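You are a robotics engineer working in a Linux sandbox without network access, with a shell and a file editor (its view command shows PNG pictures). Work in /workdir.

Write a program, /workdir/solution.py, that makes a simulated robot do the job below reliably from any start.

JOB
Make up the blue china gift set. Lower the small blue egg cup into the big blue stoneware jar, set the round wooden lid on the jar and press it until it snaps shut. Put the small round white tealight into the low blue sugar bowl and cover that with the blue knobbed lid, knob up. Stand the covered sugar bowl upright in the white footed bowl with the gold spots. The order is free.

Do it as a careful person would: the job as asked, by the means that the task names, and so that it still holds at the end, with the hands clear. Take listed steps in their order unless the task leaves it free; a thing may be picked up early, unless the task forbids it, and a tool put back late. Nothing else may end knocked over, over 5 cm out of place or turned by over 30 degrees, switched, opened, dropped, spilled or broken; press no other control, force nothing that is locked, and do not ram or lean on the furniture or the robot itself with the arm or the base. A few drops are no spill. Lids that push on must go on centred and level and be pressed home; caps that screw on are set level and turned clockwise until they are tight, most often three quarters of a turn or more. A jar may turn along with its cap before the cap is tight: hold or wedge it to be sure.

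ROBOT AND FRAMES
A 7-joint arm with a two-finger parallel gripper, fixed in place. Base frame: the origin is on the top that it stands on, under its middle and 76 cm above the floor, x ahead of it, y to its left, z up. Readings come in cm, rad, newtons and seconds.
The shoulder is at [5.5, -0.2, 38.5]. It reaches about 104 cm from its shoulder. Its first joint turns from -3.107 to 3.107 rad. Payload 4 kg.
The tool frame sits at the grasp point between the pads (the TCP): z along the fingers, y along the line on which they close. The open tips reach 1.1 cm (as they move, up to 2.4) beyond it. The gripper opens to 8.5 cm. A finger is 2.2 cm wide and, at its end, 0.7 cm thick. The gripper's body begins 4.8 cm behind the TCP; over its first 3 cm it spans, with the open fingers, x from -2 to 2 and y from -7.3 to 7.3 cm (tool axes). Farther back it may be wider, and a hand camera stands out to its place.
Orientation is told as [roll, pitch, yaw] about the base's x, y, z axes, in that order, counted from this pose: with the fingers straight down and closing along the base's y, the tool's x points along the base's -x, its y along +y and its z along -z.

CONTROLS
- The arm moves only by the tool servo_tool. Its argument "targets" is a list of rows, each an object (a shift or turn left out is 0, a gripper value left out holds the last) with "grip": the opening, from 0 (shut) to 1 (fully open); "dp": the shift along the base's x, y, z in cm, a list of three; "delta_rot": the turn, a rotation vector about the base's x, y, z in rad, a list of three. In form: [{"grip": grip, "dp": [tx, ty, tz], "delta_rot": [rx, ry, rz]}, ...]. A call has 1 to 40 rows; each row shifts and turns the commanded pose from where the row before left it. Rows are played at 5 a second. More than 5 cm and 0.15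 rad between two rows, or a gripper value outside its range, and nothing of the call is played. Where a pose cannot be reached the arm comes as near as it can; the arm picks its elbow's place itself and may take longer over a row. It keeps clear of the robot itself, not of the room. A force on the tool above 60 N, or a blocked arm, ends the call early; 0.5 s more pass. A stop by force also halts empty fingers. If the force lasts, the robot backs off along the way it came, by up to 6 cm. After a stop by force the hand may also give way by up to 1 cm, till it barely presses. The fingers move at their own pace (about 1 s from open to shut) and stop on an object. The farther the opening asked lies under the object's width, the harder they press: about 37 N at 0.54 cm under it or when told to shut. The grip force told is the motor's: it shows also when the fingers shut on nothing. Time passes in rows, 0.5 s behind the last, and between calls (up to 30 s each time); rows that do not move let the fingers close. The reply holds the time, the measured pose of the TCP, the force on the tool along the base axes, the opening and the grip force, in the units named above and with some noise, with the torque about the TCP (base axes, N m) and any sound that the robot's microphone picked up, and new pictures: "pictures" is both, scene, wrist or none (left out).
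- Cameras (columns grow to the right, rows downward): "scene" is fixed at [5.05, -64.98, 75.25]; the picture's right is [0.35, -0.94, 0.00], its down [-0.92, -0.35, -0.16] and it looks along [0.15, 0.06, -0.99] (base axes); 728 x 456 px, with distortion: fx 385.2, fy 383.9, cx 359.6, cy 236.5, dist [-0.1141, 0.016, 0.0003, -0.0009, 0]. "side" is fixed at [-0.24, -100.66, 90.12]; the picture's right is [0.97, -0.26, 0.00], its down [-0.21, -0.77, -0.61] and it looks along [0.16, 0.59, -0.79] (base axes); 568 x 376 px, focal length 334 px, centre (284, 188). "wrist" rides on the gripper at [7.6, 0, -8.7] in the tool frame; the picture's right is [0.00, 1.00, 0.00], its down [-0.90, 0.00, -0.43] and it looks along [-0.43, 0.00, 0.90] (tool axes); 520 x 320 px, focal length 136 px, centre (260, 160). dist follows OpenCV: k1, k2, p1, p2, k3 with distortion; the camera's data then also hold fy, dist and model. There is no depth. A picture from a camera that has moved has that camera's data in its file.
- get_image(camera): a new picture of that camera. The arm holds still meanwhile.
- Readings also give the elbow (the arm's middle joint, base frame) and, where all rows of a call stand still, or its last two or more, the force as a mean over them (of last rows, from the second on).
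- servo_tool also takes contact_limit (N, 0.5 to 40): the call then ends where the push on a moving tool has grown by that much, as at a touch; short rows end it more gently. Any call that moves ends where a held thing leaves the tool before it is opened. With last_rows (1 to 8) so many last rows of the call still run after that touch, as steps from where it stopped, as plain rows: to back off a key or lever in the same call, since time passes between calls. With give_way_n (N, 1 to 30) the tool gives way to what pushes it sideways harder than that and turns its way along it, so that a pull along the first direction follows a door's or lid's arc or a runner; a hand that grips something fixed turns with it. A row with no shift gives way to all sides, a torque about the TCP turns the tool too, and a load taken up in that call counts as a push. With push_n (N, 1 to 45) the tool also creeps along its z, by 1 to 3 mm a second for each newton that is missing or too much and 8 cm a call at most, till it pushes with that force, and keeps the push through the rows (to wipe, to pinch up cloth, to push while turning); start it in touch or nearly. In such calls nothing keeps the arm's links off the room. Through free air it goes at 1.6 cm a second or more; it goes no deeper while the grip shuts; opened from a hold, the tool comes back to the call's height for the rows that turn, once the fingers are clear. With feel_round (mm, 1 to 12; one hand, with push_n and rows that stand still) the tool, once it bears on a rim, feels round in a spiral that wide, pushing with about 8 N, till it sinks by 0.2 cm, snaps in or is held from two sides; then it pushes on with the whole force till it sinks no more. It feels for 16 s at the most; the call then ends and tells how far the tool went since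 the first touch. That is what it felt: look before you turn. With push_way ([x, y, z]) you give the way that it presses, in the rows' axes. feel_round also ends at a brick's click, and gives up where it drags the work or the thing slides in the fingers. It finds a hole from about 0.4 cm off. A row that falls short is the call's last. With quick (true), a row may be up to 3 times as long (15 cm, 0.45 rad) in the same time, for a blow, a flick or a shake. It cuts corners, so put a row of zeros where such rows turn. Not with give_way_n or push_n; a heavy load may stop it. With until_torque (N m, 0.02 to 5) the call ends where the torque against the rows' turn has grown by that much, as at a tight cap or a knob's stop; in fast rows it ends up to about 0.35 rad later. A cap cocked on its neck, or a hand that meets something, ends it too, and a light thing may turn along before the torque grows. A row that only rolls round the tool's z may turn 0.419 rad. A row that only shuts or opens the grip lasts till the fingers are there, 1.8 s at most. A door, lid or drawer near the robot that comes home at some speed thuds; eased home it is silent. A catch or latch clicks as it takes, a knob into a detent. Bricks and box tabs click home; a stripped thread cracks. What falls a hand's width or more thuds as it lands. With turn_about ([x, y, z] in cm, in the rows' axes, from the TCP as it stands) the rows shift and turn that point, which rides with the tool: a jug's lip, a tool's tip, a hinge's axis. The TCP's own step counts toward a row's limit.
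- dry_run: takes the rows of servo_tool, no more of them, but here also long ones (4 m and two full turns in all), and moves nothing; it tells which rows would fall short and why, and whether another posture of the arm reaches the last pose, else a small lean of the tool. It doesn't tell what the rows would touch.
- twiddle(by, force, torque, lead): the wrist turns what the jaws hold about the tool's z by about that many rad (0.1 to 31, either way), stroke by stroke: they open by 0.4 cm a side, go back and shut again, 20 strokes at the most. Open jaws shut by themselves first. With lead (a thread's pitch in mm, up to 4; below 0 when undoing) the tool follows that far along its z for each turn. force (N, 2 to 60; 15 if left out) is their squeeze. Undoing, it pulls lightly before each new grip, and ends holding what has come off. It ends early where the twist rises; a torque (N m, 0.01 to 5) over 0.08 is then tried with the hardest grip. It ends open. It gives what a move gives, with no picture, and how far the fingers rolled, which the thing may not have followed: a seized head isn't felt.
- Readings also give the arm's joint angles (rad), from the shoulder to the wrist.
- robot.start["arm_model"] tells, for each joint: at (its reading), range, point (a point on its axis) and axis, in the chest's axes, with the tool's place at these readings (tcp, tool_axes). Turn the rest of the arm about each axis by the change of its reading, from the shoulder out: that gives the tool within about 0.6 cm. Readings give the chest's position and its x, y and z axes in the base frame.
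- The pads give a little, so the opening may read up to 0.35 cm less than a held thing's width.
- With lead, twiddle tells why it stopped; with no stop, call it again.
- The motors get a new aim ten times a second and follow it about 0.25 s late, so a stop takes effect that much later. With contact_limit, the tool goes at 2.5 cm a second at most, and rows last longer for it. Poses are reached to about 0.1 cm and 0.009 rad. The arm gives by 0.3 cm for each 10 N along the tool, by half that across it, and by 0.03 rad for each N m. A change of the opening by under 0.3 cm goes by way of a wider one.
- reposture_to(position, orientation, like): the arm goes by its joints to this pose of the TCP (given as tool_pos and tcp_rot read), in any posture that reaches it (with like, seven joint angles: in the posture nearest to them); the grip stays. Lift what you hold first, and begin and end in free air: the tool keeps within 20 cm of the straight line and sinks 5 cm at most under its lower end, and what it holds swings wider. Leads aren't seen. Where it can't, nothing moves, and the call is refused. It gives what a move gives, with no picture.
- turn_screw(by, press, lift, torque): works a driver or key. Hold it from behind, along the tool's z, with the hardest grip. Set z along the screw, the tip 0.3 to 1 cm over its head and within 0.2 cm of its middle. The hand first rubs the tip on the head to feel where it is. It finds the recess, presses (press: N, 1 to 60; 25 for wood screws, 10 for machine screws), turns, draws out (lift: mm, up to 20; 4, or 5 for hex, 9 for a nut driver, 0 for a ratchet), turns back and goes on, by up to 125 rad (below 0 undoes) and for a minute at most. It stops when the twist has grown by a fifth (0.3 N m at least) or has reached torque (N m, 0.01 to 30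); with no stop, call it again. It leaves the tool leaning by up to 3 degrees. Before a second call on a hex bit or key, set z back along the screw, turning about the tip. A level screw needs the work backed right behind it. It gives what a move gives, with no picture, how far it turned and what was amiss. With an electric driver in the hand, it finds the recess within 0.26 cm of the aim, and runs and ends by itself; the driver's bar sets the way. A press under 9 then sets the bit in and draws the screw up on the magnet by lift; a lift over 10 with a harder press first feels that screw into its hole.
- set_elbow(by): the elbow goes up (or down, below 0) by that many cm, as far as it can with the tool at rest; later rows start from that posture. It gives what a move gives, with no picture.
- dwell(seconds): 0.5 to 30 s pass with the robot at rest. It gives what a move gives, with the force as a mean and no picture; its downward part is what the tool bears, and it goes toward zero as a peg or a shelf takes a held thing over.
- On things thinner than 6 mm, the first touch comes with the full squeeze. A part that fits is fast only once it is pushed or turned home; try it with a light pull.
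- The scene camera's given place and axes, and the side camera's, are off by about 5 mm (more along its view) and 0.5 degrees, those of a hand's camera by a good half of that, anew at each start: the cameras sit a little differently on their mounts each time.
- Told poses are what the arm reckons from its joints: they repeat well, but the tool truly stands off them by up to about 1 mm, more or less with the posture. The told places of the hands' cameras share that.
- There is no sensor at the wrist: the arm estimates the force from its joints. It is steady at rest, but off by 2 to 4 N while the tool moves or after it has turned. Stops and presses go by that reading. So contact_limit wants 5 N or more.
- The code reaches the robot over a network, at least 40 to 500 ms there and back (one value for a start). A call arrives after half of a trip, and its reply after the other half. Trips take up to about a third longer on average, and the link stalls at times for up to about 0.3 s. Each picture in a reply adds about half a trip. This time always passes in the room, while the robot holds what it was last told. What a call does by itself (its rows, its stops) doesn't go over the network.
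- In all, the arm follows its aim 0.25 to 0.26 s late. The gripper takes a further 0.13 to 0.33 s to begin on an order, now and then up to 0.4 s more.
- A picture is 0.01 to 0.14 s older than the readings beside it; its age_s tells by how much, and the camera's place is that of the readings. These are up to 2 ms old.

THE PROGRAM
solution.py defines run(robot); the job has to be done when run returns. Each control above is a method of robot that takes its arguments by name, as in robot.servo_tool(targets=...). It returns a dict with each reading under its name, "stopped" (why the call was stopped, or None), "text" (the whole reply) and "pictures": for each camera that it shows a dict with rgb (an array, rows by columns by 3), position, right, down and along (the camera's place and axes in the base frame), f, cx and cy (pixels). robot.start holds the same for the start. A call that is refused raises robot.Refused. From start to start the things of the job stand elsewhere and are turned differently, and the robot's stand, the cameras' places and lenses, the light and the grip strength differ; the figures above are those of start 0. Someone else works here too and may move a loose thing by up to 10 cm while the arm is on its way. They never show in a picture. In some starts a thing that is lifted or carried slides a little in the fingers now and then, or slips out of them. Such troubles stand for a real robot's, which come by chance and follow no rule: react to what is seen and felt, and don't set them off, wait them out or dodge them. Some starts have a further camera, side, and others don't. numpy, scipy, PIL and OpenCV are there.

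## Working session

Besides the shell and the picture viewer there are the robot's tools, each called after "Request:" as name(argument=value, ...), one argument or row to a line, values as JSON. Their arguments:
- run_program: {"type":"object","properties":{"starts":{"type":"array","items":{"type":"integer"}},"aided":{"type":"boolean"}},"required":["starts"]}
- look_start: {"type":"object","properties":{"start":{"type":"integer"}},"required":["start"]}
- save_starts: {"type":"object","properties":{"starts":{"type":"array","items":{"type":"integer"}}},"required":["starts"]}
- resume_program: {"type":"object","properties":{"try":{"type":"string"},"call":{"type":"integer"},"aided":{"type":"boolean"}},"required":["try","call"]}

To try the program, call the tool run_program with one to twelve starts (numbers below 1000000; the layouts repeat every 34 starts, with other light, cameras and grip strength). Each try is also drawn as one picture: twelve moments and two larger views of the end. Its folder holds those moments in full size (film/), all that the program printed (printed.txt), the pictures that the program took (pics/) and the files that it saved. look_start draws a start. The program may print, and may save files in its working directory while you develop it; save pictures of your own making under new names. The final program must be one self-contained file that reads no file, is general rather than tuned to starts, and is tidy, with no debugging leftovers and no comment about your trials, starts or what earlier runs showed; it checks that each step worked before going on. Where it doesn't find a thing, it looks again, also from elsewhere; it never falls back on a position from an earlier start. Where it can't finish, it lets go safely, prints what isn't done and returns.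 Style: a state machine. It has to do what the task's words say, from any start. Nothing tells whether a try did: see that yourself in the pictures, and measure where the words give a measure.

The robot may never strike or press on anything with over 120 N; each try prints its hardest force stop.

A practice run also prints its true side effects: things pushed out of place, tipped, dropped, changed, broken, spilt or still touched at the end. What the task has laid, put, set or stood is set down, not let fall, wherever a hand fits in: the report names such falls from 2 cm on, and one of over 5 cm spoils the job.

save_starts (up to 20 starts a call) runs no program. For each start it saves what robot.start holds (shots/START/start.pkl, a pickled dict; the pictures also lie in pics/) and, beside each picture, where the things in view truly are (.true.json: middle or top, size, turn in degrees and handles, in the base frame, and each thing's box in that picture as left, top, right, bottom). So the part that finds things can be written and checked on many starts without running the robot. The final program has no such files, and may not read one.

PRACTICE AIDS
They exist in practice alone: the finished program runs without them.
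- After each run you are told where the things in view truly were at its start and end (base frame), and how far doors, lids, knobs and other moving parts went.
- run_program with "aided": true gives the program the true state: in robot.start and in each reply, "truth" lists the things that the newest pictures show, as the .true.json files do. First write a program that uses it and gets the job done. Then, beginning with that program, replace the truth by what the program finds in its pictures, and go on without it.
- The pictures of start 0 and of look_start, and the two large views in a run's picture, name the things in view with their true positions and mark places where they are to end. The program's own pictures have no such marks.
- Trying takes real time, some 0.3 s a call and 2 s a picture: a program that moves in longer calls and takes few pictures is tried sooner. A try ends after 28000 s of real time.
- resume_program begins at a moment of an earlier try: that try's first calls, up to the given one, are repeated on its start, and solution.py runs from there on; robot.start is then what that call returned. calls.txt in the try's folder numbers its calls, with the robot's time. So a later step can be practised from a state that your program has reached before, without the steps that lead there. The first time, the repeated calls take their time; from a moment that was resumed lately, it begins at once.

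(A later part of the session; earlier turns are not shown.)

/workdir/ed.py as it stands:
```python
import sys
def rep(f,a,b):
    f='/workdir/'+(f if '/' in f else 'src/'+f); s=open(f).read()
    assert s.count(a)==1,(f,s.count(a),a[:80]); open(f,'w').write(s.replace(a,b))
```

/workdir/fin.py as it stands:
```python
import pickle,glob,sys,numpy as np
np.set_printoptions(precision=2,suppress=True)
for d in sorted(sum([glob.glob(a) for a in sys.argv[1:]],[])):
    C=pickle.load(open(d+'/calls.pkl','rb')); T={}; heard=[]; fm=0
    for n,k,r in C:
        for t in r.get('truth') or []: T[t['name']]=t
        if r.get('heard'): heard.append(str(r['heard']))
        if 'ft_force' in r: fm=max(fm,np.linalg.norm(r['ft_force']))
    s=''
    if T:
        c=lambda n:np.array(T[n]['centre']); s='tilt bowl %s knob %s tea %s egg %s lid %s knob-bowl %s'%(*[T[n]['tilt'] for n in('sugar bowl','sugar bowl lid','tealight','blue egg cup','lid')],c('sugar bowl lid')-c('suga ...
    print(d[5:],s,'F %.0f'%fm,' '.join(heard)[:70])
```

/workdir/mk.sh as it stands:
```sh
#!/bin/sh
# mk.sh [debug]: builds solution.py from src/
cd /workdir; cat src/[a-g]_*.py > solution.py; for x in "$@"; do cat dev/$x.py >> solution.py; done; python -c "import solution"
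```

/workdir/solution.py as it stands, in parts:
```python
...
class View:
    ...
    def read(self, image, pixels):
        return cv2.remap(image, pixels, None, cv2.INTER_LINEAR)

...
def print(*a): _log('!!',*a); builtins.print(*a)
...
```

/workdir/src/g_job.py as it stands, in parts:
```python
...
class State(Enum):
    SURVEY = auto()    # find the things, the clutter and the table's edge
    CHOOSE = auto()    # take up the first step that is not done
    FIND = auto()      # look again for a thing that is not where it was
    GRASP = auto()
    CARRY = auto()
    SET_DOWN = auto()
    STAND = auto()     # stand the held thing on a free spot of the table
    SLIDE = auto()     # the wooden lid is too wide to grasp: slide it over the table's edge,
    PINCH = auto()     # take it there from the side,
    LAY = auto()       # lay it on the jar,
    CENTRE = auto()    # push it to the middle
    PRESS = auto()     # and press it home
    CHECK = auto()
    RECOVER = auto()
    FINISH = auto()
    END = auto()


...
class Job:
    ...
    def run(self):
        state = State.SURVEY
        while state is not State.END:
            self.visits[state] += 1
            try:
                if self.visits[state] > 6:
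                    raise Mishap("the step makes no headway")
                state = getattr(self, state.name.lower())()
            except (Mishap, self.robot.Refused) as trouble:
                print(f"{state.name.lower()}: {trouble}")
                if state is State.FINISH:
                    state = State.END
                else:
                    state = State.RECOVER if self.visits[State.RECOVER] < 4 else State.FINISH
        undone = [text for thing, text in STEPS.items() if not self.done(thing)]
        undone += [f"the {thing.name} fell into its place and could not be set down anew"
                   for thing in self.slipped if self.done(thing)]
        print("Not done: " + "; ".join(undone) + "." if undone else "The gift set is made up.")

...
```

```bash
cd /workdir && python fin.py 'runs/024_*'; for s in 40 42 46; do grep "confirm.*sugar bowl\|confirm.*knobbed" runs/024_start$s/log.txt | awk '{print $7,$NF}' | tr '\n' ';'; echo; done; awk '/SET_DOWN sugar/{f=1} f' runs/024_start46/log.txt | head -7 | cut -c1-150;  awk '/SET_DOWN knob/{f=1} f' runs/024_start46/log.txt | head -7 | cut -c1-150
```

```text
024_start40 tilt bowl 1 knob 1 tea 1 egg 0 lid 0 knob-bowl [-0.2  0.1  4.4] F 19 snap
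024_start41 tilt bowl 1 knob 1 tea 1 egg 0 lid 0 knob-bowl [-0.1  0.2  4.4] F 16 snap
024_start42 tilt bowl 1 knob 1 tea 1 egg 0 lid 0 knob-bowl [-0.1  0.1  4.4] F 22 snap
024_start43 tilt bowl 1 knob 1 tea 1 egg 0 lid 0 knob-bowl [0.  0.1 4.4] F 26 snap
024_start44 tilt bowl 1 knob 1 tea 1 egg 0 lid 0 knob-bowl [-0.1  0.1  4.4] F 20 snap
024_start45 tilt bowl 2 knob 2 tea 2 egg 0 lid 0 knob-bowl [-0.1  0.2  4.4] F 21 snap
024_start46 tilt bowl 2 knob 2 tea 2 egg 0 lid 0 knob-bowl [-0.1  0.2  4.4] F 22 snap
024_start47 tilt bowl 1 knob 1 tea 1 egg 0 lid 0 knob-bowl [-0.1  0.2  4.4] F 22 snap
024_start48 tilt bowl 1 knob 1 tea 1 egg 0 lid 0 knob-bowl [0.1 0.1 4.3] F 20 snap
024_start49 tilt bowl 0 knob 0 tea 0 egg 0 lid 0 knob-bowl [-0.1  0.1  4.4] F 22 snap
sugar 0;sugar 0;sugar 0;sugar 2;sugar 1;knobbed 0;knobbed 2;knobbed 1;
sugar 0;sugar 0;sugar 0;sugar 5;sugar 1;knobbed 0;knobbed 2;knobbed 1;
sugar 0;sugar 0;sugar 0;sugar 4;sugar 0;knobbed 0;knobbed 2;knobbed 2;
== SET_DOWN sugar bowl cpu 25
     #50 servo 11 L t 125.2 [73.29, 0.27, 11.66] F [0.7, 0.9, -2.8] gap 0.72  
     #51 servo 15 L t 128.5 [73.33, 0.35, 10.35] F [0.1, -0.2, -1.3] gap 0.72 in row 13: the force on the tool changed 
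     #52 servo 1  t 130.2 [73.33, 0.35, 10.36] F [0.1, -0.3, 0.1] gap 2.16  
     #53 servo 9  t 132.8 [73.19, 0.17, 16.01] F [-0.7, -0.5, -1.7] gap 2.16  
== CHECK sugar bowl cpu 25
     #54 servo 3  t 134.2 [70.84, 7.44, 16.03] F [-0.7, -0.7, 0.4] gap 2.16  
== SET_DOWN knobbed lid cpu 27
     #69 servo 6 L t 160.0 [75.88, 2.7, 14.42] F [-0.9, 0.7, 0.9] gap 1.96  
     #70 servo 5 L t 161.8 [75.89, 2.63, 13.57] F [1.6, -0.6, -1.0] gap 1.96  
     #71 servo 1  t 163.6 [75.89, 2.62, 13.57] F [0.7, -0.6, -0.3] gap 2.84  
     #72 servo 4  t 165.2 [75.86, 2.66, 16.03] F [-0.1, 0.8, -1.8] gap 2.84  
== CHECK knobbed lid cpu 27
     #73 servo 3  t 166.7 [70.72, 7.48, 18.76] F [1.7, -1.7, -0.9] gap 2.84  
```

```bash
cd /workdir && for s in 41 47 45; do grep -B9 -A0 '^!! \(grasp\|carry\)' runs/024_start$s/log.txt | grep -v "pic\|follow_up" | cut -c1-160; grep -A16 '^!! \(grasp\|carry\)' runs/024_start$s/log.txt | grep "search\|plan" | cut -c1-150; echo; done
```

```text
     #21 servo 17  t 63.0 [76.2, 24.2, 16.69] F [-2.1, 1.8, 3.8] gap 2.8  
   confirm True merit 0.88 view 0.94 sugar bowl [80.94 26.47  3.27] tilt 0.0 | err [ 0.04  0.07 -0.03] true tilt 0
     #25 servo 20 L t 68.6 [77.2, 27.29, 7.23] F [0.9, -0.2, -1.1] gap 2.8  
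     #26 servo 1  t 70.0 [77.23, 27.33, 7.27] F [1.0, 0.0, -1.3] gap 0.0  
     #27 servo 1  t 70.9 [77.22, 27.33, 7.27] F [0.9, -0.2, -1.4] gap 0.0  
!! grasp: the sugar bowl is not in the fingers
   search True merit 0.84 view 0.81 sugar bowl [73.74 21.9   3.27] tilt 0.0 | err [-0.06  0.   -0.03] true tilt 0

     #21 servo 15  t 66.5 [74.49, 24.49, 16.29] F [0.0, -2.4, -1.5] gap 2.8  
   confirm True merit 0.85 view 0.88 sugar bowl [78.82 25.69  3.27] tilt 0.0 | err [ 0.02  0.09 -0.03] true tilt 0
     #25 servo 19 L t 72.2 [75.17, 26.6, 7.44] F [0.3, 0.5, -0.9] gap 2.8  
     #26 servo 1  t 73.7 [75.16, 26.59, 7.44] F [0.9, 0.2, -2.0] gap 0.0  
     #27 servo 1  t 74.6 [75.16, 26.59, 7.45] F [0.9, 0.3, -2.0] gap 0.0  
!! grasp: the sugar bowl is not in the fingers
   search True merit 0.81 view 0.88 sugar bowl [72.25 20.85  3.27] tilt 0.0 | err [ 0.05  0.15 -0.03] true tilt 0

     #64 servo 19 L t 124.8 [26.35, -49.18, 4.52] F [0.2, -1.3, 2.4] gap 3.43  
     #65 servo 1  t 126.2 [26.35, -49.18, 4.54] F [-0.5, -1.6, 1.1] gap 1.97  
     #66 servo 1  t 127.0 [26.38, -49.11, 6.34] F [-0.7, -0.7, -0.6] gap 1.97  
== CARRY knobbed lid cpu 24
     #67 servo 23  t 129.6 [15.83, -57.46, 11.99] F [1.1, 0.1, -1.2] gap 0.0 in row 10: the held thing left the tool; 
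     #68 servo 1  t 130.4 [15.99, -57.46, 11.96] F [0.8, -0.1, -1.2] gap 0.0  
!! carry: the knobbed lid is not in the fingers
--
     #102 servo 30  t 178.9 [27.22, -17.35, 16.08] F [1.7, -1.8, -3.2] gap 2.0  
   confirm True merit 0.68 view 0.88 egg cup [ 25.17 -18.07   3.1 ] tilt 0.0 | err [-0.03  0.03  0.  ] true tilt 0
     #106 servo 19 L t 183.8 [27.2, -17.37, 6.92] F [-0.2, 0.7, 2.3] gap 2.0  
     #107 servo 1  t 185.0 [27.2, -17.37, 6.92] F [-0.1, 1.0, 2.6] gap 0.0  
     #108 servo 1  t 185.8 [27.2, -17.37, 6.93] F [-0.1, 1.0, 2.4] gap 0.0  
!! grasp: the egg cup is not in the fingers
   search True merit 0.85 view 1.00 knobbed lid [ 19.02 -53.35   1.8 ] tilt 0.0 | err [-0.08 -0.05  0.  ] true tilt 0
   search True merit 0.78 view 1.00 egg cup [ 21.44 -23.16   3.1 ] tilt 0.0 | err [-0.06  0.04  0.  ] true tilt 0
```

```bash
cd /workdir && cat > e_tmp.py <<'EOF'
from ed import rep
G='g_job.py'
rep(G,'''    GRASP = auto()
    CARRY = auto()
    SET_DOWN = auto()
''','''    GRASP = auto()     # pick the thing up,
    CARRY = auto()     # bring it over its holder
    SET_DOWN = auto()  # and lower it into its place
''')
rep(G,'''    CHECK = auto()
    RECOVER = auto()
    FINISH = auto()
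''','''    CHECK = auto()     # look whether the step worked
    RECOVER = auto()   # after a mishap: free the hand and see where the thing is
    FINISH = auto()    # let go safely and get the hand clear
''')
rep(G,'''            except (Mishap, self.robot.Refused) as trouble:
''','''            except Exception as trouble:  # a Mishap, a refused call or anything unforeseen
''')
EOF
python e_tmp.py; ./mk.sh; rm -rf bak/src_025; cp -r src bak/src_025; wc -l solution.py; grep -n -i "truth\|pickle\|open(\|debug\|trial\|start [0-9]\|print(" solution.py; python - <<'EOF'
import ast,re
s=open('/workdir/solution.py').read(); t=ast.parse(s)
names=[n.name for n in ast.walk(t) if isinstance(n,(ast.FunctionDef,ast.ClassDef))]+[x.id for n in t.body if isinstance(n,ast.Assign) for x in ast.walk(n.targets[0]) if isinstance(x,ast.Name)]+[a.asname or a.name for n in t.body if isinstance(n,(ast.Import,ast.ImportFrom)) for a in n.names]
print('used once:',[n for n in names if len(re.findall(r'\b%s\b'%n,s,re.I))<2])
for f in ast.walk(t):
    if isinstance(f,ast.FunctionDef):
        st={x.id for x in ast.walk(f) if isinstance(x,ast.Name) and isinstance(x.ctx,ast.Store)}|{a.arg for a in f.args.args}; ld={x.id for x in ast.walk(f) if isinstance(x,ast.Name) and isinstance(x.ctx,ast.Load)}
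        if st-ld-{'_'}: print(f.name,st-ld)
EOF
```

```text
1779 solution.py
1053:                print(f"{state.name.lower()}: {trouble}")
1061:        print("Not done: " + "; ".join(undone) + "." if undone else "The gift set is made up.")
used once: []
read {'self'}
```

Request:
run_program(
  starts=[50,51,52,53,54,55,56,57,58,59,60,61],
)

```text
start 50: the program ran to its end; ended at 313 s after 159 calls; force stops 0; side effects: none; picture: runs/025_start50/film.png
truly, at the start (base frame, cm): blue egg cup middle [23.1, 23.8, 3.1], turned -147.0 degrees; stoneware jar middle [46.4, 1.3, 6.1], turned -9.0 degrees; tealight middle [49.1, 12.2, 0.9], turned -63.0 degrees; sugar bowl middle [70.7, 20.3, 3.3], turned 26.0 degrees; sugar bowl lid middle [58.1, 18.1, 1.8], turned -4.0 degrees; footed bowl middle [76.3, 2.2, 3.4], turned 180.0 degrees; woven basket middle [42.8, -16.9, 8.7], turned -180.0 degrees; driftwood lamp middle [30.7, 1.1, 4.3], turned 88.0 degrees; towel tassel middle [34.7, -10.2, 2.2]; fringed towel middle [42.5, -16.2, 2.0], its own corners [[48.6, -22.1, 2.3], [36.3, -22.2, 1.6], [36.4, -22.9, 3.7], [48.6, -22.5, 3.3]], 26% lying open; towel tassel middle [34.2, -11.4, 1.8]; plastic wrap middle [57.9, -16.3, 3.8]; towel tassel middle [33.7, -13.1, 2.0]; towel tassel middle [33.6, -14.6, 2.2]; towel tassel middle [33.6, -16.5, 2.2]; round wooden tray middle [42.0, -16.7, 1.1], turned 180.0 degrees
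truly, at the end (base frame, cm): blue egg cup middle [45.7, 3.3, 3.5], turned 161.0 degrees; stoneware jar middle [46.4, 1.3, 6.1], turned -8.0 degrees; sugar bowl middle [76.3, 2.2, 6.3], turned 8.0 degrees; sugar bowl lid middle [76.3, 2.3, 10.7], turned -23.0 degrees; footed bowl middle [76.3, 2.2, 3.4], turned 180.0 degrees; lid middle [46.4, 1.3, 12.7], turned -179.0 degrees; driftwood lamp middle [30.7, 1.1, 4.3], turned 88.0 degrees; woven basket middle [42.8, -16.9, 8.7], turned -180.0 degrees; towel tassel middle [34.7, -10.2, 2.2]; towel tassel middle [34.2, -11.4, 1.8]; towel tassel middle [33.7, -13.1, 2.0]; fringed towel middle [42.5, -16.2, 2.0], its own corners [[48.6, -22.1, 2.3], [36.3, -22.2, 1.6], [36.4, -22.9, 3.7], [48.6, -22.5, 3.3]], 26% lying open; towel tassel middle [33.6, -14.6, 2.2]; plastic wrap middle [57.9, -16.3, 3.8]; round wooden tray middle [42.0, -16.7, 1.1], turned 180.0 degrees; towel tassel middle [33.6, -16.5, 2.2]
truly, parts that move: lamp switch slides from 0 (shut) to 7 (open) mm: 0 at the start, 0 to 0 on the way, 0 at the end; purse flap turns from 0 (shut) to 165 (open) degrees: 165 at the start, 165 to 165 on the way, 165 at the end; right long flap turns from 0 (shut) to 150 (open) degrees: 104 at the start, 104 to 104 on the way, 104 at the end; far short flap turns from 0 (shut) to 150 (open) degrees: 104 at the start, 104 to 104 on the way, 104 at the end; near short flap turns from 0 (shut) to 150 (open) degrees: 104 at the start, 104 to 104 on the way, 104 at the end
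The gift set is made up.

start 51: the program ran to its end; ended at 334 s after 184 calls; force stops 0; side effects: none; picture: runs/025_start51/film.png
truly, at the start (base frame, cm): blue egg cup middle [14.6, 23.9, 3.1], turned 149.0 degrees; stoneware jar middle [48.9, 4.3, 6.1], turned 173.0 degrees; tealight middle [60.1, -1.2, 0.9], turned -59.0 degrees; sugar bowl middle [70.6, 16.1, 3.3], turned -166.0 degrees; sugar bowl lid middle [55.5, 24.9, 1.8], turned -7.0 degrees; footed bowl middle [76.3, 2.2, 3.4], turned 180.0 degrees; lid middle [35.0, 20.0, 1.4], turned 180.0 degrees; driftwood lamp middle [30.7, 1.1, 4.3], turned 88.0 degrees; towel tassel middle [34.7, -10.2, 2.2]
truly, at the end (base frame, cm): blue egg cup middle [49.0, 6.2, 3.5], turned 75.0 degrees; stoneware jar middle [48.9, 4.3, 6.1], turned 173.0 degrees; sugar bowl middle [76.3, 2.2, 6.3], turned -170.0 degrees; sugar bowl lid middle [76.3, 2.4, 10.7], turned -23.0 degrees; footed bowl middle [76.3, 2.2, 3.4], turned 180.0 degrees; lid middle [48.9, 4.3, 12.6], turned 180.0 degrees; driftwood lamp middle [30.7, 1.1, 4.3], turned 88.0 degrees; towel tassel middle [34.7, -10.2, 2.2]; woven basket middle [42.8, -16.9, 8.7], turned -180.0 degrees; towel tassel middle [34.2, -11.4, 1.8]; towel tassel middle [33.7, -13.1, 2.0]; fringed towel middle [42.5, -16.2, 2.0], its own corners [[48.6, -22.1, 2.3], [36.3, -22.2, 1.6], [36.4, -22.9, 3.7], [48.6, -22.5, 3.3]], 26% lying open; towel tassel middle [33.6, -14.6, 2.2]; plastic wrap middle [57.9, -16.3, 3.8]; towel tassel middle [33.6, -16.5, 2.2]; round wooden tray middle [42.0, -16.7, 1.1], turned 180.0 degrees
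truly, parts that move: lamp switch slides from 0 (shut) to 7 (open) mm: 0 at the start, 0 to 0 on the way, 0 at the end; purse flap turns from 0 (shut) to 165 (open) degrees: 165 at the start, 165 to 165 on the way, 165 at the end; right long flap turns from 0 (shut) to 150 (open) degrees: 104 at the start, 104 to 104 on the way, 104 at the end; parcel scale tare button slides from 0 (shut) to 2 (open) mm: -0 at the start, -0 to -0 on the way, -0 at the end
grasp: the tealight is not in the fingers
The gift set is made up.

start 52: the program ran to its end; ended at 305 s after 160 calls; force stops 0; side effects: none; picture: runs/025_start52/film.png
truly, at the start (base frame, cm): blue egg cup middle [23.6, 21.8, 3.1], turned -117.0 degrees; stoneware jar middle [44.4, 2.7, 6.1], turned 0.0 degrees; tealight middle [63.1, -3.4, 0.9], turned 122.0 degrees; sugar bowl middle [68.1, 22.8, 3.3], turned -85.0 degrees; sugar bowl lid middle [51.3, 17.5, 1.8], turned -141.0 degrees; footed bowl middle [76.3, 2.2, 3.4], turned 180.0 degrees; lid middle [35.0, 20.0, 1.4], turned 180.0 degrees; coffee mug middle [84.6, 13.0, 5.9], turned 180.0 degrees
truly, at the end (base frame, cm): blue egg cup middle [44.1, 1.5, 3.5], turned -165.0 degrees; stoneware jar middle [44.4, 2.7, 6.1], turned 0.0 degrees; sugar bowl middle [76.2, 2.2, 6.3], turned -97.0 degrees; sugar bowl lid middle [76.0, 2.4, 10.7], turned -167.0 degrees; footed bowl middle [76.3, 2.2, 3.4], turned -180.0 degrees; lid middle [44.5, 2.7, 12.7], turned -178.0 degrees; driftwood lamp middle [30.7, 1.1, 4.3], turned 88.0 degrees; woven basket middle [42.8, -16.9, 8.7], turned -180.0 degrees; towel tassel middle [34.7, -10.2, 2.2]; towel tassel middle [34.2, -11.4, 1.8]; towel tassel middle [33.7,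 -13.1, 2.0]; fringed towel middle [42.5, -16.2, 2.0], its own corners [[48.6, -22.1, 2.3], [36.3, -22.2, 1.6], [36.4, -22.9, 3.7], [48.6, -22.5, 3.3]], 26% lying open; towel tassel middle [33.6, -14.6, 2.2]; plastic wrap middle [57.9, -16.3, 3.8]; towel tassel middle [33.6, -16.5, 2.2]; round wooden tray middle [42.0, -16.7, 1.1], turned 180.0 degrees
truly, parts that move: lamp switch slides from 0 (shut) to 7 (open) mm: 0 at the start, 0 to 0 on the way, 0 at the end; purse flap turns from 0 (shut) to 165 (open) degrees: 165 at the start, 165 to 165 on the way, 165 at the end; right long flap turns from 0 (shut) to 150 (open) degrees: 104 at the start, 104 to 104 on the way, 104 at the end; near short flap turns from 0 (shut) to 150 (open) degrees: 104 at the start, 104 to 104 on the way, 104 at the end
The gift set is made up.

start 53: the program ran to its end; ended at 311 s after 163 calls; force stops 0; side effects: none; picture: runs/025_start53/film.png
truly, at the start (base frame, cm): blue egg cup middle [11.6, 24.8, 3.1], turned 121.0 degrees; stoneware jar middle [48.2, 5.1, 6.1], turned 10.0 degrees; tealight middle [60.6, 6.3, 0.9], turned 168.0 degrees; sugar bowl middle [65.9, 16.9, 3.3], turned 100.0 degrees; sugar bowl lid middle [51.3, 19.6, 1.8], turned 128.0 degrees; footed bowl middle [76.3, 2.2, 3.4], turned 180.0 degrees; woven basket middle [42.8, -16.9, 8.7], turned -180.0 degrees; plastic wrap middle [57.9, -16.3, 3.8]; espresso cup middle [57.9, -15.2, 3.7], turned 180.0 degrees; fringed towel middle [42.5, -16.2, 2.0], its own corners [[48.6, -22.1, 2.3], [36.3, -22.2, 1.6], [36.4, -22.9, 3.7], [48.6, -22.5, 3.3]], 26% lying open; square saucer middle [57.8, -16.3, 0.7], turned -178.0 degrees; round wooden tray middle [42.0, -16.7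, 1.1], turned 180.0 degrees; towel tassel middle [34.7, -10.2, 2.2]; towel tassel middle [33.6, -14.6, 2.2]; towel tassel middle [33.6, -16.5, 2.2]; towel tassel middle [33.7, -13.1, 2.0]
truly, at the end (base frame, cm): blue egg cup middle [48.0, 3.1, 3.5], turned 46.0 degrees; stoneware jar middle [48.2, 5.1, 6.1], turned 10.0 degrees; sugar bowl middle [76.3, 2.2, 6.4], turned 79.0 degrees; sugar bowl lid middle [76.2, 2.3, 10.7], turned 102.0 degrees; footed bowl middle [76.3, 2.2, 3.4], turned -180.0 degrees; lid middle [48.2, 5.1, 12.6], turned 180.0 degrees; driftwood lamp middle [30.7, 1.1, 4.3], turned 88.0 degrees; towel tassel middle [34.7, -10.2, 2.2]; woven basket middle [42.8, -16.9, 8.7], turned -180.0 degrees; towel tassel middle [34.2, -11.4, 1.8]; towel tassel middle [33.7, -13.1, 2.0]; towel tassel middle [33.6, -14.6, 2.2]; fringed towel middle [42.5, -16.2, 2.0], its own corners [[48.6, -22.1, 2.3], [36.3, -22.2, 1.6], [36.4, -22.9, 3.7], [48.6, -22.5, 3.3]], 26% lying open; towel tassel middle [33.6, -16.5, 2.2]; plastic wrap middle [57.9, -16.3, 3.8]; round wooden tray middle [42.0, -16.7, 1.1], turned 180.0 degrees
truly, parts that move: parcel scale tare button slides from 0 (shut) to 2 (open) mm: -0 at the start, -0 to -0 on the way, -0 at the end; lamp switch slides from 0 (shut) to 7 (open) mm: 0 at the start, 0 to 0 on the way, 0 at the end; purse flap turns from 0 (shut) to 165 (open) degrees: 165 at the start, 165 to 165 on the way, 165 at the end; right long flap turns from 0 (shut) to 150 (open) degrees: 104 at the start, 104 to 104 on the way, 104 at the end
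The gift set is made up.

start 54: the program ran to its end; ended at 356 s after 182 calls; force stops 0; side effects: none; picture: runs/025_start54/film.png
truly, at the start (base frame, cm): blue egg cup middle [21.9, 24.1, 3.1], turned -4.0 degrees; stoneware jar middle [47.3, 4.1, 6.1], turned -135.0 degrees; tealight middle [59.9, 14.3, 0.9], turned -171.0 degrees; sugar bowl middle [76.2, 25.7, 3.3], turned 113.0 degrees; sugar bowl lid middle [58.2, 22.6, 1.8], turned 179.0 degrees; footed bowl middle [76.3, 2.2, 3.4], turned 180.0 degrees; lid middle [35.0, 20.0, 1.4], turned 180.0 degrees
truly, at the end (base frame, cm): blue egg cup middle [46.8, 2.7, 3.5], turned 145.0 degrees; stoneware jar middle [47.3, 4.1, 6.1], turned -135.0 degrees; sugar bowl middle [76.3, 2.2, 6.3], turned 97.0 degrees; sugar bowl lid middle [76.0, 2.4, 10.7], turned 155.0 degrees; footed bowl middle [76.3, 2.2, 3.4], turned 180.0 degrees; lid middle [47.3, 4.1, 12.7], turned -180.0 degrees; lamp switch middle [33.6, 1.9, 4.7], slid to 0.0 (shut 0.0, open 0.7); driftwood lamp middle [30.7, 1.1, 4.3], turned 88.0 degrees; woven basket middle [42.8, -16.9, 8.7], turned -180.0 degrees; towel tassel middle [34.7, -10.2, 2.2]; towel tassel middle [34.2, -11.4, 1.8]; towel tassel middle [33.7, -13.1, 2.0]; fringed towel middle [42.5, -16.2, 2.0], its own corners [[48.6, -22.1, 2.3], [36.3, -22.2, 1.6], [36.4, -22.9, 3.7], [48.6, -22.5, 3.3]], 26% lying open; towel tassel middle [33.6, -14.6, 2.2]; plastic wrap middle [57.9, -16.3, 3.8]; towel tassel middle [33.6, -16.5, 2.2]
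truly, parts that move: lamp switch slides from 0 (shut) to 7 (open) mm: 0 at the start, 0 to 0 on the way, 0 at the end; purse flap turns from 0 (shut) to 165 (open) degrees: 165 at the start, 165 to 165 on the way, 165 at the end; right long flap turns from 0 (shut) to 150 (open) degrees: 104 at the start, 104 to 104 on the way, 104 at the end; near short flap turns from 0 (shut) to 150 (open) degrees: 104 at the start, 104 to 104 on the way, 104 at the end; far short flap turns from 0 (shut) to 150 (open) degrees: 104 at the start, 104 to 104 on the way, 104 at the end
grasp: the tealight is not in the fingers
The gift set is made up.

start 55: the program ran to its end; ended at 359 s after 174 calls; force stops 0; side effects: none; picture: runs/025_start55/film.png
truly, at the start (base frame, cm): blue egg cup middle [29.6, 7.4, 3.1], turned -16.0 degrees; stoneware jar middle [41.7, -34.2, 6.1], turned -51.0 degrees; tealight middle [43.3, -48.1, 0.9], turned -138.0 degrees; sugar bowl middle [62.2, -28.1, 3.3], turned -64.0 degrees; sugar bowl lid middle [53.5, -19.8, 1.8], turned -108.0 degrees; footed bowl middle [55.5, -52.3, 3.4], turned 135.0 degrees; woven basket middle [18.3, -42.2, 8.7], turned 135.0 degrees; fringed towel middle [18.6, -41.5, 2.0], its own corners [[18.8, -50.0, 2.3], [10.0, -41.4, 1.6], [9.5, -42.0, 3.7], [18.4, -50.3, 3.3]], 26% lying open; towel tassel middle [10.9, -36.6, 2.2]; towel tassel middle [9.9, -37.8, 2.1]; towel tassel middle [12.1, -35.4, 2.2]; towel tassel middle [8.9, -39.4, 1.8]; towel tassel middle [13.5, -34.1, 2.2]; plastic wrap middle [29.4, -52.4, 3.8]; round wooden tray middle [18.0, -41.5, 1.1], turned 135.0 degrees; espresso cup middle [30.3, -51.7, 3.7], turned 135.0 degrees
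truly, at the end (base frame, cm): blue egg cup middle [43.3, -34.2, 3.5], turned 105.0 degrees; stoneware jar middle [41.7, -34.2, 6.1], turned -51.0 degrees; sugar bowl middle [55.4, -52.4, 6.3], turned -81.0 degrees; sugar bowl lid middle [55.5, -52.4, 10.7], turned -133.0 degrees; footed bowl middle [55.4, -52.4, 3.4], turned 135.0 degrees; lid middle [41.8, -34.2, 12.7], turned 135.0 degrees; driftwood lamp middle [22.4, -20.9, 4.3], turned 43.0 degrees; woven basket middle [18.3, -42.2, 8.7], turned 135.0 degrees; plastic wrap middle [29.4, -52.4, 3.8]; fringed towel middle [18.6, -41.5, 2.0], its own corners [[18.8, -50.0, 2.3], [10.0, -41.4, 1.6], [9.5, -42.0, 3.7], [18.4, -50.3, 3.3]], 26% lying open; espresso cup middle [30.3, -51.7, 3.7], turned 135.0 degrees; round wooden tray middle [18.0, -41.5, 1.1], turned 135.0 degrees; square saucer middle [29.4, -52.4, 0.7], turned 137.0 degrees; towel tassel middle [10.9, -36.6, 2.2]; towel tassel middle [9.9, -37.8, 2.1]; towel tassel middle [8.9, -39.4, 1.8]
truly, parts that move: lamp switch slides from 0 (shut) to 7 (open) mm: 0 at the start, 0 to 0 on the way, 0 at the end; purse flap turns from 0 (shut) to 165 (open) degrees: 165 at the start, 165 to 165 on the way, 165 at the end; right long flap turns from 0 (shut) to 150 (open) degrees: 104 at the start, 104 to 104 on the way, 104 at the end; parcel scale tare button slides from 0 (shut) to 2 (open) mm: -0 at the start, -0 to -0 on the way, -0 at the end
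lay: it found no way there; nothing moved
The gift set is made up.

start 56: the program ran to its end; ended at 309 s after 161 calls; force stops 0; side effects: none; picture: runs/025_start56/film.png
truly, at the start (base frame, cm): blue egg cup middle [16.7, 21.6, 3.1], turned 66.0 degrees; stoneware jar middle [49.8, 9.0, 6.1], turned -16.0 degrees; tealight middle [55.7, -5.3, 0.9], turned -152.0 degrees; sugar bowl middle [65.4, 16.9, 3.3], turned -88.0 degrees; sugar bowl lid middle [50.6, 22.8, 1.8], turned 97.0 degrees; footed bowl middle [76.3, 2.3, 3.4], turned -180.0 degrees; lid middle [35.0, 20.0, 1.4], turned 180.0 degrees
truly, at the end (base frame, cm): blue egg cup middle [51.0, 10.4, 3.5], turned -145.0 degrees; stoneware jar middle [49.8, 9.0, 6.1], turned -16.0 degrees; sugar bowl middle [76.3, 2.3, 6.3], turned -104.0 degrees; sugar bowl lid middle [76.2, 2.5, 10.7], turned 76.0 degrees; footed bowl middle [76.3, 2.2, 3.4], turned -180.0 degrees; lid middle [49.8, 9.0, 12.7], turned 180.0 degrees; driftwood lamp middle [30.6, 1.1, 4.3], turned 88.0 degrees; towel tassel middle [34.7, -10.1, 2.2]; woven basket middle [42.8, -16.9, 8.7], turned -180.0 degrees; towel tassel middle [34.2, -11.3, 1.8]; towel tassel middle [33.7, -13.1, 2.0]; towel tassel middle [33.6, -14.6, 2.2]; fringed towel middle [42.5, -16.1, 2.0], its own corners [[48.6, -22.0, 2.3], [36.3, -22.2, 1.6], [36.4, -22.9, 3.7], [48.6, -22.5, 3.3]], 26% lying open; plastic wrap middle [57.9, -16.3, 3.8]; towel tassel middle [33.6, -16.5, 2.2]; round wooden tray middle [42.0, -16.6, 1.1], turned 180.0 degrees
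truly, parts that move: lamp switch slides from 0 (shut) to 7 (open) mm: 0 at the start, 0 to 0 on the way, 0 at the end; purse flap turns from 0 (shut) to 165 (open) degrees: 165 at the start, 165 to 165 on the way, 165 at the end; parcel scale tare button slides from 0 (shut) to 2 (open) mm: -0 at the start, -0 to -0 on the way, -0 at the end
The gift set is made up.

start 57: the program ran to its end; ended at 303 s after 162 calls; force stops 0; side effects: none; picture: runs/025_start57/film.png
truly, at the start (base frame, cm): blue egg cup middle [29.7, 7.8, 3.1], turned -133.0 degrees; stoneware jar middle [43.7, -39.9, 6.1], turned -99.0 degrees; tealight middle [52.3, -31.7, 0.9], turned -44.0 degrees; sugar bowl middle [79.8, -43.6, 3.3], turned 135.0 degrees; sugar bowl lid middle [47.9, -20.8, 1.8], turned 17.0 degrees; footed bowl middle [55.5, -52.3, 3.4], turned 135.0 degrees; lid middle [38.9, -10.6, 1.4], turned 135.0 degrees
truly, at the end (base frame, cm): blue egg cup middle [40.5, -33.6, 3.5], turned -19.0 degrees; stoneware jar middle [38.4, -33.6, 6.1], turned -99.0 degrees; sugar bowl middle [55.5, -52.3, 6.3], turned 161.0 degrees; sugar bowl lid middle [55.4, -52.1, 10.7], turned -12.0 degrees; footed bowl middle [55.5, -52.3, 3.4], turned 135.0 degrees; lid middle [38.4, -33.6, 12.6], turned 133.0 degrees; driftwood lamp middle [22.4, -20.9, 4.3], turned 43.0 degrees; woven basket middle [18.3, -42.2, 8.7], turned 135.0 degrees; fringed towel middle [18.6, -41.5, 2.0], its own corners [[18.8, -50.0, 2.3], [10.0, -41.4, 1.6], [9.5, -42.0, 3.7], [18.4, -50.3, 3.3]], 26% lying open; plastic wrap middle [29.4, -52.4, 3.8]; round wooden tray middle [18.0, -41.5, 1.1], turned 135.0 degrees; towel tassel middle [12.1, -35.4, 2.2]; espresso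 cup middle [30.3, -51.7, 3.7], turned 135.0 degrees; towel tassel middle [10.9, -36.6, 2.2]; towel tassel middle [9.9, -37.8, 2.1]; square saucer middle [29.4, -52.4, 0.7], turned 137.0 degrees
truly, parts that move: lamp switch slides from 0 (shut) to 7 (open) mm: 0 at the start, 0 to 0 on the way, 0 at the end; right long flap turns from 0 (shut) to 150 (open) degrees: 104 at the start, 104 to 104 on the way, 104 at the end; near short flap turns from 0 (shut) to 150 (open) degrees: 104 at the start, 104 to 104 on the way, 104 at the end; purse flap turns from 0 (shut) to 165 (open) degrees: 165 at the start, 165 to 165 on the way, 165 at the end; far short flap turns from 0 (shut) to 150 (open) degrees: 104 at the start, 104 to 104 on the way, 104 at the end; parcel scale tare button slides from 0 (shut) to 2 (open) mm: -0 at the start, -0 to -0 on the way, -0 at the end
The gift set is made up.

start 58: the program ran to its end; ended at 379 s after 187 calls; force stops 0; side effects: none; picture: runs/025_start58/film.png
truly, at the start (base frame, cm): blue egg cup middle [7.3, 25.8, 3.1], turned -73.0 degrees; stoneware jar middle [58.7, 1.2, 6.1], turned 171.0 degrees; tealight middle [59.7, 11.7, 0.9], turned 120.0 degrees; sugar bowl middle [56.2, 25.4, 3.3], turned 132.0 degrees; sugar bowl lid middle [47.1, 13.9, 1.8], turned -90.0 degrees; footed bowl middle [76.3, 2.2, 3.4], turned 180.0 degrees; driftwood lamp middle [30.7, 1.1, 4.3], turned 88.0 degrees; woven basket middle [42.8, -16.9, 8.7], turned -180.0 degrees; lid middle [35.0, 20.0, 1.4], turned 180.0 degrees; towel tassel middle [34.7, -10.2, 2.2]; towel tassel middle [34.2, -11.4, 1.8]; plastic wrap middle [57.9, -16.3, 3.8]; towel tassel middle [33.7, -13.1, 2.0]; fringed towel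 middle [42.5, -16.2, 2.0], its own corners [[48.6, -22.1, 2.3], [36.3, -22.2, 1.6], [36.4, -22.9, 3.7], [48.6, -22.5, 3.3]], 26% lying open
truly, at the end (base frame, cm): blue egg cup middle [59.3, 2.9, 3.5], turned 25.0 degrees; stoneware jar middle [58.7, 1.2, 6.1], turned 172.0 degrees; sugar bowl middle [76.2, 2.2, 6.3], turned 133.0 degrees; sugar bowl lid middle [76.1, 2.3, 10.7], turned -116.0 degrees; footed bowl middle [76.3, 2.2, 3.4], turned 180.0 degrees; lid middle [58.7, 1.2, 12.6], turned 179.0 degrees; plastic wrap middle [57.9, -16.3, 3.8]; woven basket middle [42.8, -16.9, 8.7], turned -180.0 degrees; espresso cup middle [57.9, -15.2, 3.7], turned 180.0 degrees; driftwood lamp middle [30.7, 1.1, 4.3], turned 88.0 degrees; towel tassel middle [34.7, -10.2, 2.2]; square saucer middle [57.8, -16.3, 0.7], turned -178.0 degrees; fringed towel middle [42.5, -16.2, 2.0], its own corners [[48.6, -22.1, 2.3], [36.3, -22.2, 1.6], [36.4, -22.9, 3.7], [48.6, -22.5, 3.3]], 26% lying open; towel tassel middle [34.2, -11.4, 1.8]; coffee mug middle [84.6, 13.0, 5.9], turned 180.0 degrees; round wooden tray middle [42.0, -16.7, 1.1], turned 180.0 degrees
truly, parts that move: parcel scale tare button slides from 0 (shut) to 2 (open) mm: -0 at the start, -0 to -0 on the way, -0 at the end; lamp switch slides from 0 (shut) to 7 (open) mm: 0 at the start, 0 to 0 on the way, 0 at the end; purse flap turns from 0 (shut) to 165 (open) degrees: 165 at the start, 165 to 165 on the way, 165 at the end; right long flap turns from 0 (shut) to 150 (open) degrees: 104 at the start, 104 to 104 on the way, 104 at the end
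carry: the sugar bowl is not in the fingers
The gift set is made up.

start 59: the program ran to its end; ended at 363 s after 171 calls; force stops 0; side effects: none; picture: runs/025_start59/film.png
truly, at the start (base frame, cm): blue egg cup middle [24.3, 19.7, 3.1], turned -38.0 degrees; stoneware jar middle [51.3, 3.9, 6.1], turned -77.0 degrees; tealight middle [63.7, 15.1, 0.9], turned -23.0 degrees; sugar bowl middle [70.2, 25.6, 3.3], turned -59.0 degrees; sugar bowl lid middle [51.3, 19.4, 1.8], turned -138.0 degrees; footed bowl middle [76.3, 2.3, 3.4], turned -180.0 degrees; woven basket middle [42.8, -16.9, 8.7], turned -180.0 degrees; driftwood lamp middle [30.6, 1.1, 4.3], turned 88.0 degrees
truly, at the end (base frame, cm): blue egg cup middle [51.7, 6.0, 3.5], turned 111.0 degrees; stoneware jar middle [51.3, 3.9, 6.1], turned -77.0 degrees; sugar bowl middle [76.3, 2.3, 6.3], turned -75.0 degrees; sugar bowl lid middle [76.3, 2.4, 10.7], turned -163.0 degrees; footed bowl middle [76.3, 2.2, 3.4], turned -180.0 degrees; lid middle [51.3, 3.9, 12.6], turned -180.0 degrees; driftwood lamp middle [30.6, 1.1, 4.3], turned 88.0 degrees; woven basket middle [42.8, -16.9, 8.7], turned -180.0 degrees; towel tassel middle [34.7, -10.1, 2.2]; towel tassel middle [34.2, -11.3, 1.8]; towel tassel middle [33.7, -13.1, 2.0]; fringed towel middle [42.5, -16.1, 2.0], its own corners [[48.6, -22.0, 2.3], [36.3, -22.2, 1.6], [36.4, -22.9, 3.7], [48.6, -22.5, 3.3]], 26% lying open; towel tassel middle [33.6, -14.6, 2.2]; plastic wrap middle [57.9, -16.3, 3.8]; round wooden tray middle [42.0, -16.6, 1.1], turned 180.0 degrees; towel tassel middle [33.6, -16.5, 2.2]
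truly, parts that move: lamp switch slides from 0 (shut) to 7 (open) mm: 0 at the start, 0 to 0 on the way, 0 at the end; purse flap turns from 0 (shut) to 165 (open) degrees: 165 at the start, 165 to 165 on the way, 165 at the end; right long flap turns from 0 (shut) to 150 (open) degrees: 104 at the start, 104 to 104 on the way, 104 at the end; far short flap turns from 0 (shut) to 150 (open) degrees: 104 at the start, 104 to 104 on the way, 104 at the end; near short flap turns from 0 (shut) to 150 (open) degrees: 104 at the start, 104 to 104 on the way, 104 at the end
The gift set is made up.

start 60: the program ran to its end; ended at 1037 s after 413 calls; force stops 0; side effects: none; picture: runs/025_start60/film.png
truly, at the start (base frame, cm): blue egg cup middle [17.2, 23.9, 3.1], turned -155.0 degrees; stoneware jar middle [47.7, 4.0, 6.1], turned -13.0 degrees; tealight middle [59.5, 1.2, 0.9], turned -172.0 degrees; sugar bowl middle [72.5, 24.4, 3.3], turned -6.0 degrees; sugar bowl lid middle [48.6, 17.1, 1.8], turned 80.0 degrees; footed bowl middle [76.3, 2.2, 3.4], turned 180.0 degrees; lid middle [35.0, 20.0, 1.4], turned 180.0 degrees; driftwood lamp middle [30.7, 1.1, 4.3], turned 88.0 degrees
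truly, at the end (base frame, cm): blue egg cup middle [45.7, 3.1, 3.5], turned 135.0 degrees; stoneware jar middle [47.7, 4.0, 6.1], turned -13.0 degrees; sugar bowl middle [76.3, 2.2, 6.3], turned -18.0 degrees; sugar bowl lid middle [76.2, 2.3, 10.7], turned 62.0 degrees; footed bowl middle [76.3, 2.2, 3.4], turned 180.0 degrees; woven basket middle [42.8, -16.9, 8.7], turned -180.0 degrees; towel tassel middle [34.7, -10.2, 2.2]; driftwood lamp middle [30.7, 1.1, 4.3], turned 88.0 degrees; fringed towel middle [42.5, -16.2, 2.0], its own corners [[48.6, -22.1, 2.3], [36.3, -22.2, 1.6], [36.4, -22.9, 3.7], [48.6, -22.5, 3.3]], 26% lying open; towel tassel middle [34.2, -11.4, 1.8]; towel tassel middle [33.7, -13.1, 2.0]; towel tassel middle [33.6, -14.6, 2.2]; plastic wrap middle [57.9, -16.3, 3.8]; round wooden tray middle [42.0, -16.7, 1.1], turned 180.0 degrees; towel tassel middle [33.6, -16.5, 2.2]; espresso cup middle [57.9, -15.2, 3.7], turned 180.0 degrees
truly, parts that move: lamp switch slides from 0 (shut) to 7 (open) mm: 0 at the start, 0 to 0 on the way, 0 at the end; purse flap turns from 0 (shut) to 165 (open) degrees: 165 at the start, 165 to 165 on the way, 165 at the end; right long flap turns from 0 (shut) to 150 (open) degrees: 104 at the start, 104 to 104 on the way, 104 at the end; far short flap turns from 0 (shut) to 150 (open) degrees: 104 at the start, 104 to 104 on the way, 104 at the end; near short flap turns from 0 (shut) to 150 (open) degrees: 104 at the start, 104 to 104 on the way, 104 at the end; left long flap turns from 0 (shut) to 150 (open) degrees: 104 at the start, 104 to 104 on the way, 104 at the end
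carry: the sugar bowl is not in the fingers
carry: the knobbed lid is not in the fingers
carry: the knobbed lid is not in the fingers
carry: the egg cup is not in the fingers
check: the egg cup is not to be seen
find: the egg cup is not to be seen
Not done: the egg cup is not in the jar; the wooden lid is not pressed shut on the jar.

start 61: the program ran to its end; ended at 331 s after 162 calls; force stops 0; side effects: none; picture: runs/025_start61/film.png
truly, at the start (base frame, cm): blue egg cup middle [25.0, -16.2, 3.1], turned -142.0 degrees; stoneware jar middle [8.7, -51.6, 6.1], turned -11.0 degrees; tealight middle [7.7, -63.5, 0.9], turned -26.0 degrees; sugar bowl middle [26.0, -86.7, 3.3], turned -107.0 degrees; sugar bowl lid middle [22.3, -63.5, 1.8], turned -176.0 degrees; footed bowl middle [2.3, -76.2, 3.4], turned 90.0 degrees; lid middle [20.0, -35.0, 1.4], turned 90.0 degrees
truly, at the end (base frame, cm): blue egg cup middle [10.3, -52.9, 3.5], turned -14.0 degrees; stoneware jar middle [8.7, -51.6, 6.1], turned -11.0 degrees; sugar bowl middle [2.3, -76.2, 6.3], turned -69.0 degrees; sugar bowl lid middle [2.3, -76.1, 10.7], turned 166.0 degrees; footed bowl middle [2.3, -76.2, 3.4], turned 90.0 degrees; lid middle [8.7, -51.6, 12.7], turned 91.0 degrees; driftwood lamp middle [1.1, -30.6, 4.3], turned -2.0 degrees; woven basket middle [-16.9, -42.8, 8.7], turned 90.0 degrees; fringed towel middle [-16.1, -42.5, 2.0], its own corners [[-22.0, -48.6, 2.3], [-22.2, -36.4, 1.6], [-22.9, -36.4, 3.7], [-22.5, -48.6, 3.3]], 26% lying open; plastic wrap middle [-16.2, -57.9, 3.8]; espresso cup middle [-15.1, -58.0, 3.7], turned 90.0 degrees; round wooden tray middle [-16.6, -42.1, 1.1], turned 90.0 degrees; towel tassel middle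 [-18.2, -33.7, 2.2]; square saucer middle [-16.3, -57.9, 0.7], turned 92.0 degrees; towel tassel middle [-19.7, -33.7, 2.1]
truly, parts that move: right long flap turns from 0 (shut) to 150 (open) degrees: 104 at the start, 104 to 104 on the way, 104 at the end; near short flap turns from 0 (shut) to 150 (open) degrees: 104 at the start, 104 to 104 on the way, 104 at the end; purse flap turns from 0 (shut) to 165 (open) degrees: 165 at the start, 165 to 165 on the way, 165 at the end; parcel scale tare button slides from 0 (shut) to 2 (open) mm: -0 at the start, -0 to -0 on the way, -0 at the end; lamp switch slides from 0 (shut) to 7 (open) mm: 0 at the start, 0 to 0 on the way, 0 at the end
The gift set is made up.
```

```bash
cd /workdir && cp solution.py bak/solution_025.py; ls runs/025_start60/pics | grep png | sed -n '60,100p' | tr '\n' ' '; cat runs/025_start60/pics/$(ls runs/025_start60/pics | grep "wrist.json" | sed -n 40p) | head -c 600; echo; grep -n -i -B3 -A3 "refus\|no way" runs/025_start55/calls.txt | cut -c1-260; grep -n repost runs/025_start55/calls.txt | cut -c1-250; ./mk.sh debug
```

```text
170_wrist.png 172_wrist.png 175_wrist.png 176_scene.png 177_side.png 187_wrist.png 189_wrist.png 191_wrist.png 194_wrist.png 196_wrist.png 198_wrist.png 201_wrist.png 203_wrist.png 205_wrist.png 208_wrist.png 210_wrist.png 212_wrist.png 215_wrist.png 217_wrist.png 219_wrist.png 221_wrist.png 223_wrist.png 225_wrist.png 226_scene.png 227_side.png 229_wrist.png 231_wrist.png 233_wrist.png 236_wrist.png 238_wrist.png 240_wrist.png 243_wrist.png 245_wrist.png 247_wrist.png 249_wrist.png 251_wrist.png 253_wrist.png 254_scene.png 255_side.png 257_wrist.png 259_wrist.png {"position": [61.44, 5.06, 25.94], "right": [0.0951, -0.9954, -0.0025], "down": [-0.8988, -0.087,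 0.4297], "along": [-0.4279, -0.0386, -0.903], "f": 135.5, "cx": 260.0, "cy": 160.0, "age_s": 0.023}
2:2 7.0 s reposture_to
110:110 233.6 s reposture_to
128:128 268.9 s reposture_to
172:172 356.8 s reposture_to
```

Request:
run_program(
  starts=[60,55],
  aided=true,
)

```text
start 60: the program ran to its end; ended at 377 s after 186 calls; force stops 0; side effects: none; picture: runs/026_start60/film.png
truly, at the start (base frame, cm): blue egg cup middle [17.2, 23.9, 3.1], turned -155.0 degrees; stoneware jar middle [47.7, 4.0, 6.1], turned -13.0 degrees; tealight middle [59.5, 1.2, 0.9], turned -172.0 degrees; sugar bowl middle [72.5, 24.4, 3.3], turned -6.0 degrees; sugar bowl lid middle [48.6, 17.1, 1.8], turned 80.0 degrees; footed bowl middle [76.3, 2.2, 3.4], turned 180.0 degrees; lid middle [35.0, 20.0, 1.4], turned 180.0 degrees; driftwood lamp middle [30.7, 1.1, 4.3], turned 88.0 degrees
truly, at the end (base frame, cm): blue egg cup middle [46.2, 2.8, 3.5], turned 115.0 degrees; stoneware jar middle [47.7, 4.0, 6.1], turned -13.0 degrees; sugar bowl middle [76.2, 2.2, 6.3], turned -24.0 degrees; sugar bowl lid middle [76.2, 2.3, 10.7], turned 66.0 degrees; footed bowl middle [76.3, 2.2, 3.4], turned 180.0 degrees; lid middle [47.7, 4.0, 12.6], turned -177.0 degrees; driftwood lamp middle [30.7, 1.1, 4.3], turned 88.0 degrees; woven basket middle [42.8, -16.9, 8.7], turned -180.0 degrees; towel tassel middle [34.7, -10.2, 2.2]; towel tassel middle [34.2, -11.4, 1.8]; towel tassel middle [33.7, -13.1, 2.0]; fringed towel middle [42.5, -16.2, 2.0], its own corners [[48.6, -22.1, 2.3], [36.3, -22.2, 1.6], [36.4, -22.9, 3.7], [48.6, -22.5, 3.3]], 26% lying open; towel tassel middle [33.6, -14.6, 2.2]; plastic wrap middle [57.9, -16.3, 3.8]; towel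 tassel middle [33.6, -16.5, 2.2]; round wooden tray middle [42.0, -16.7, 1.1], turned 180.0 degrees
truly, parts that move: lamp switch slides from 0 (shut) to 7 (open) mm: 0 at the start, 0 to 0 on the way, 0 at the end; purse flap turns from 0 (shut) to 165 (open) degrees: 165 at the start, 165 to 165 on the way, 165 at the end; right long flap turns from 0 (shut) to 150 (open) degrees: 104 at the start, 104 to 104 on the way, 104 at the end; far short flap turns from 0 (shut) to 150 (open) degrees: 104 at the start, 104 to 104 on the way, 104 at the end; near short flap turns from 0 (shut) to 150 (open) degrees: 104 at the start, 104 to 104 on the way, 104 at the end
carry: the egg cup is not in the fingers
The gift set is made up.

start 55: the program ran to its end; ended at 363 s after 182 calls; force stops 0; side effects: none; picture: runs/026_start55/film.png
truly, at the start (base frame, cm): blue egg cup middle [29.6, 7.4, 3.1], turned -16.0 degrees; stoneware jar middle [41.7, -34.2, 6.1], turned -51.0 degrees; tealight middle [43.3, -48.1, 0.9], turned -138.0 degrees; sugar bowl middle [62.2, -28.1, 3.3], turned -64.0 degrees; sugar bowl lid middle [53.5, -19.8, 1.8], turned -108.0 degrees; footed bowl middle [55.5, -52.3, 3.4], turned 135.0 degrees; woven basket middle [18.3, -42.2, 8.7], turned 135.0 degrees; fringed towel middle [18.6, -41.5, 2.0], its own corners [[18.8, -50.0, 2.3], [10.0, -41.4, 1.6], [9.5, -42.0, 3.7], [18.4, -50.3, 3.3]], 26% lying open; towel tassel middle [10.9, -36.6, 2.2]; towel tassel middle [9.9, -37.8, 2.1]; towel tassel middle [12.1, -35.4, 2.2]; towel tassel middle [8.9, -39.4, 1.8]; towel tassel middle [13.5, -34.1, 2.2]; plastic wrap middle [29.4, -52.4, 3.8]; round wooden tray middle [18.0, -41.5, 1.1], turned 135.0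 degrees; espresso cup middle [30.3, -51.7, 3.7], turned 135.0 degrees
truly, at the end (base frame, cm): blue egg cup middle [43.7, -34.1, 3.5], turned 105.0 degrees; stoneware jar middle [41.7, -34.2, 6.1], turned -50.0 degrees; sugar bowl middle [55.5, -52.4, 6.3], turned -72.0 degrees; sugar bowl lid middle [55.3, -52.0, 10.7], turned -142.0 degrees; footed bowl middle [55.5, -52.4, 3.4], turned 135.0 degrees; lid middle [41.7, -34.2, 12.7], turned 135.0 degrees; driftwood lamp middle [22.4, -20.9, 4.3], turned 43.0 degrees; woven basket middle [18.3, -42.2, 8.7], turned 135.0 degrees; plastic wrap middle [29.4, -52.4, 3.8]; fringed towel middle [18.6, -41.5, 2.0], its own corners [[18.8, -50.0, 2.3], [10.0, -41.4, 1.6], [9.5, -42.0, 3.7], [18.4, -50.3, 3.3]], 26% lying open; espresso cup middle [30.3, -51.7, 3.7], turned 135.0 degrees; round wooden tray middle [18.0, -41.5, 1.1], turned 135.0 degrees; square saucer middle [29.4, -52.4, 0.7], turned 137.0 degrees; towel tassel middle [10.9, -36.6, 2.2]; towel tassel middle [9.9, -37.8, 2.1]; towel tassel middle [8.9, -39.4, 1.8]
truly, parts that move: purse flap turns from 0 (shut) to 165 (open) degrees: 165 at the start, 165 to 165 on the way, 165 at the end; lamp switch slides from 0 (shut) to 7 (open) mm: 0 at the start, 0 to 0 on the way, 0 at the end; right long flap turns from 0 (shut) to 150 (open) degrees: 104 at the start, 104 to 104 on the way, 104 at the end; parcel scale tare button slides from 0 (shut) to 2 (open) mm: -0 at the start, -0 to -0 on the way, -0 at the end
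grasp: the tealight is not in the fingers
The gift set is made up.
```

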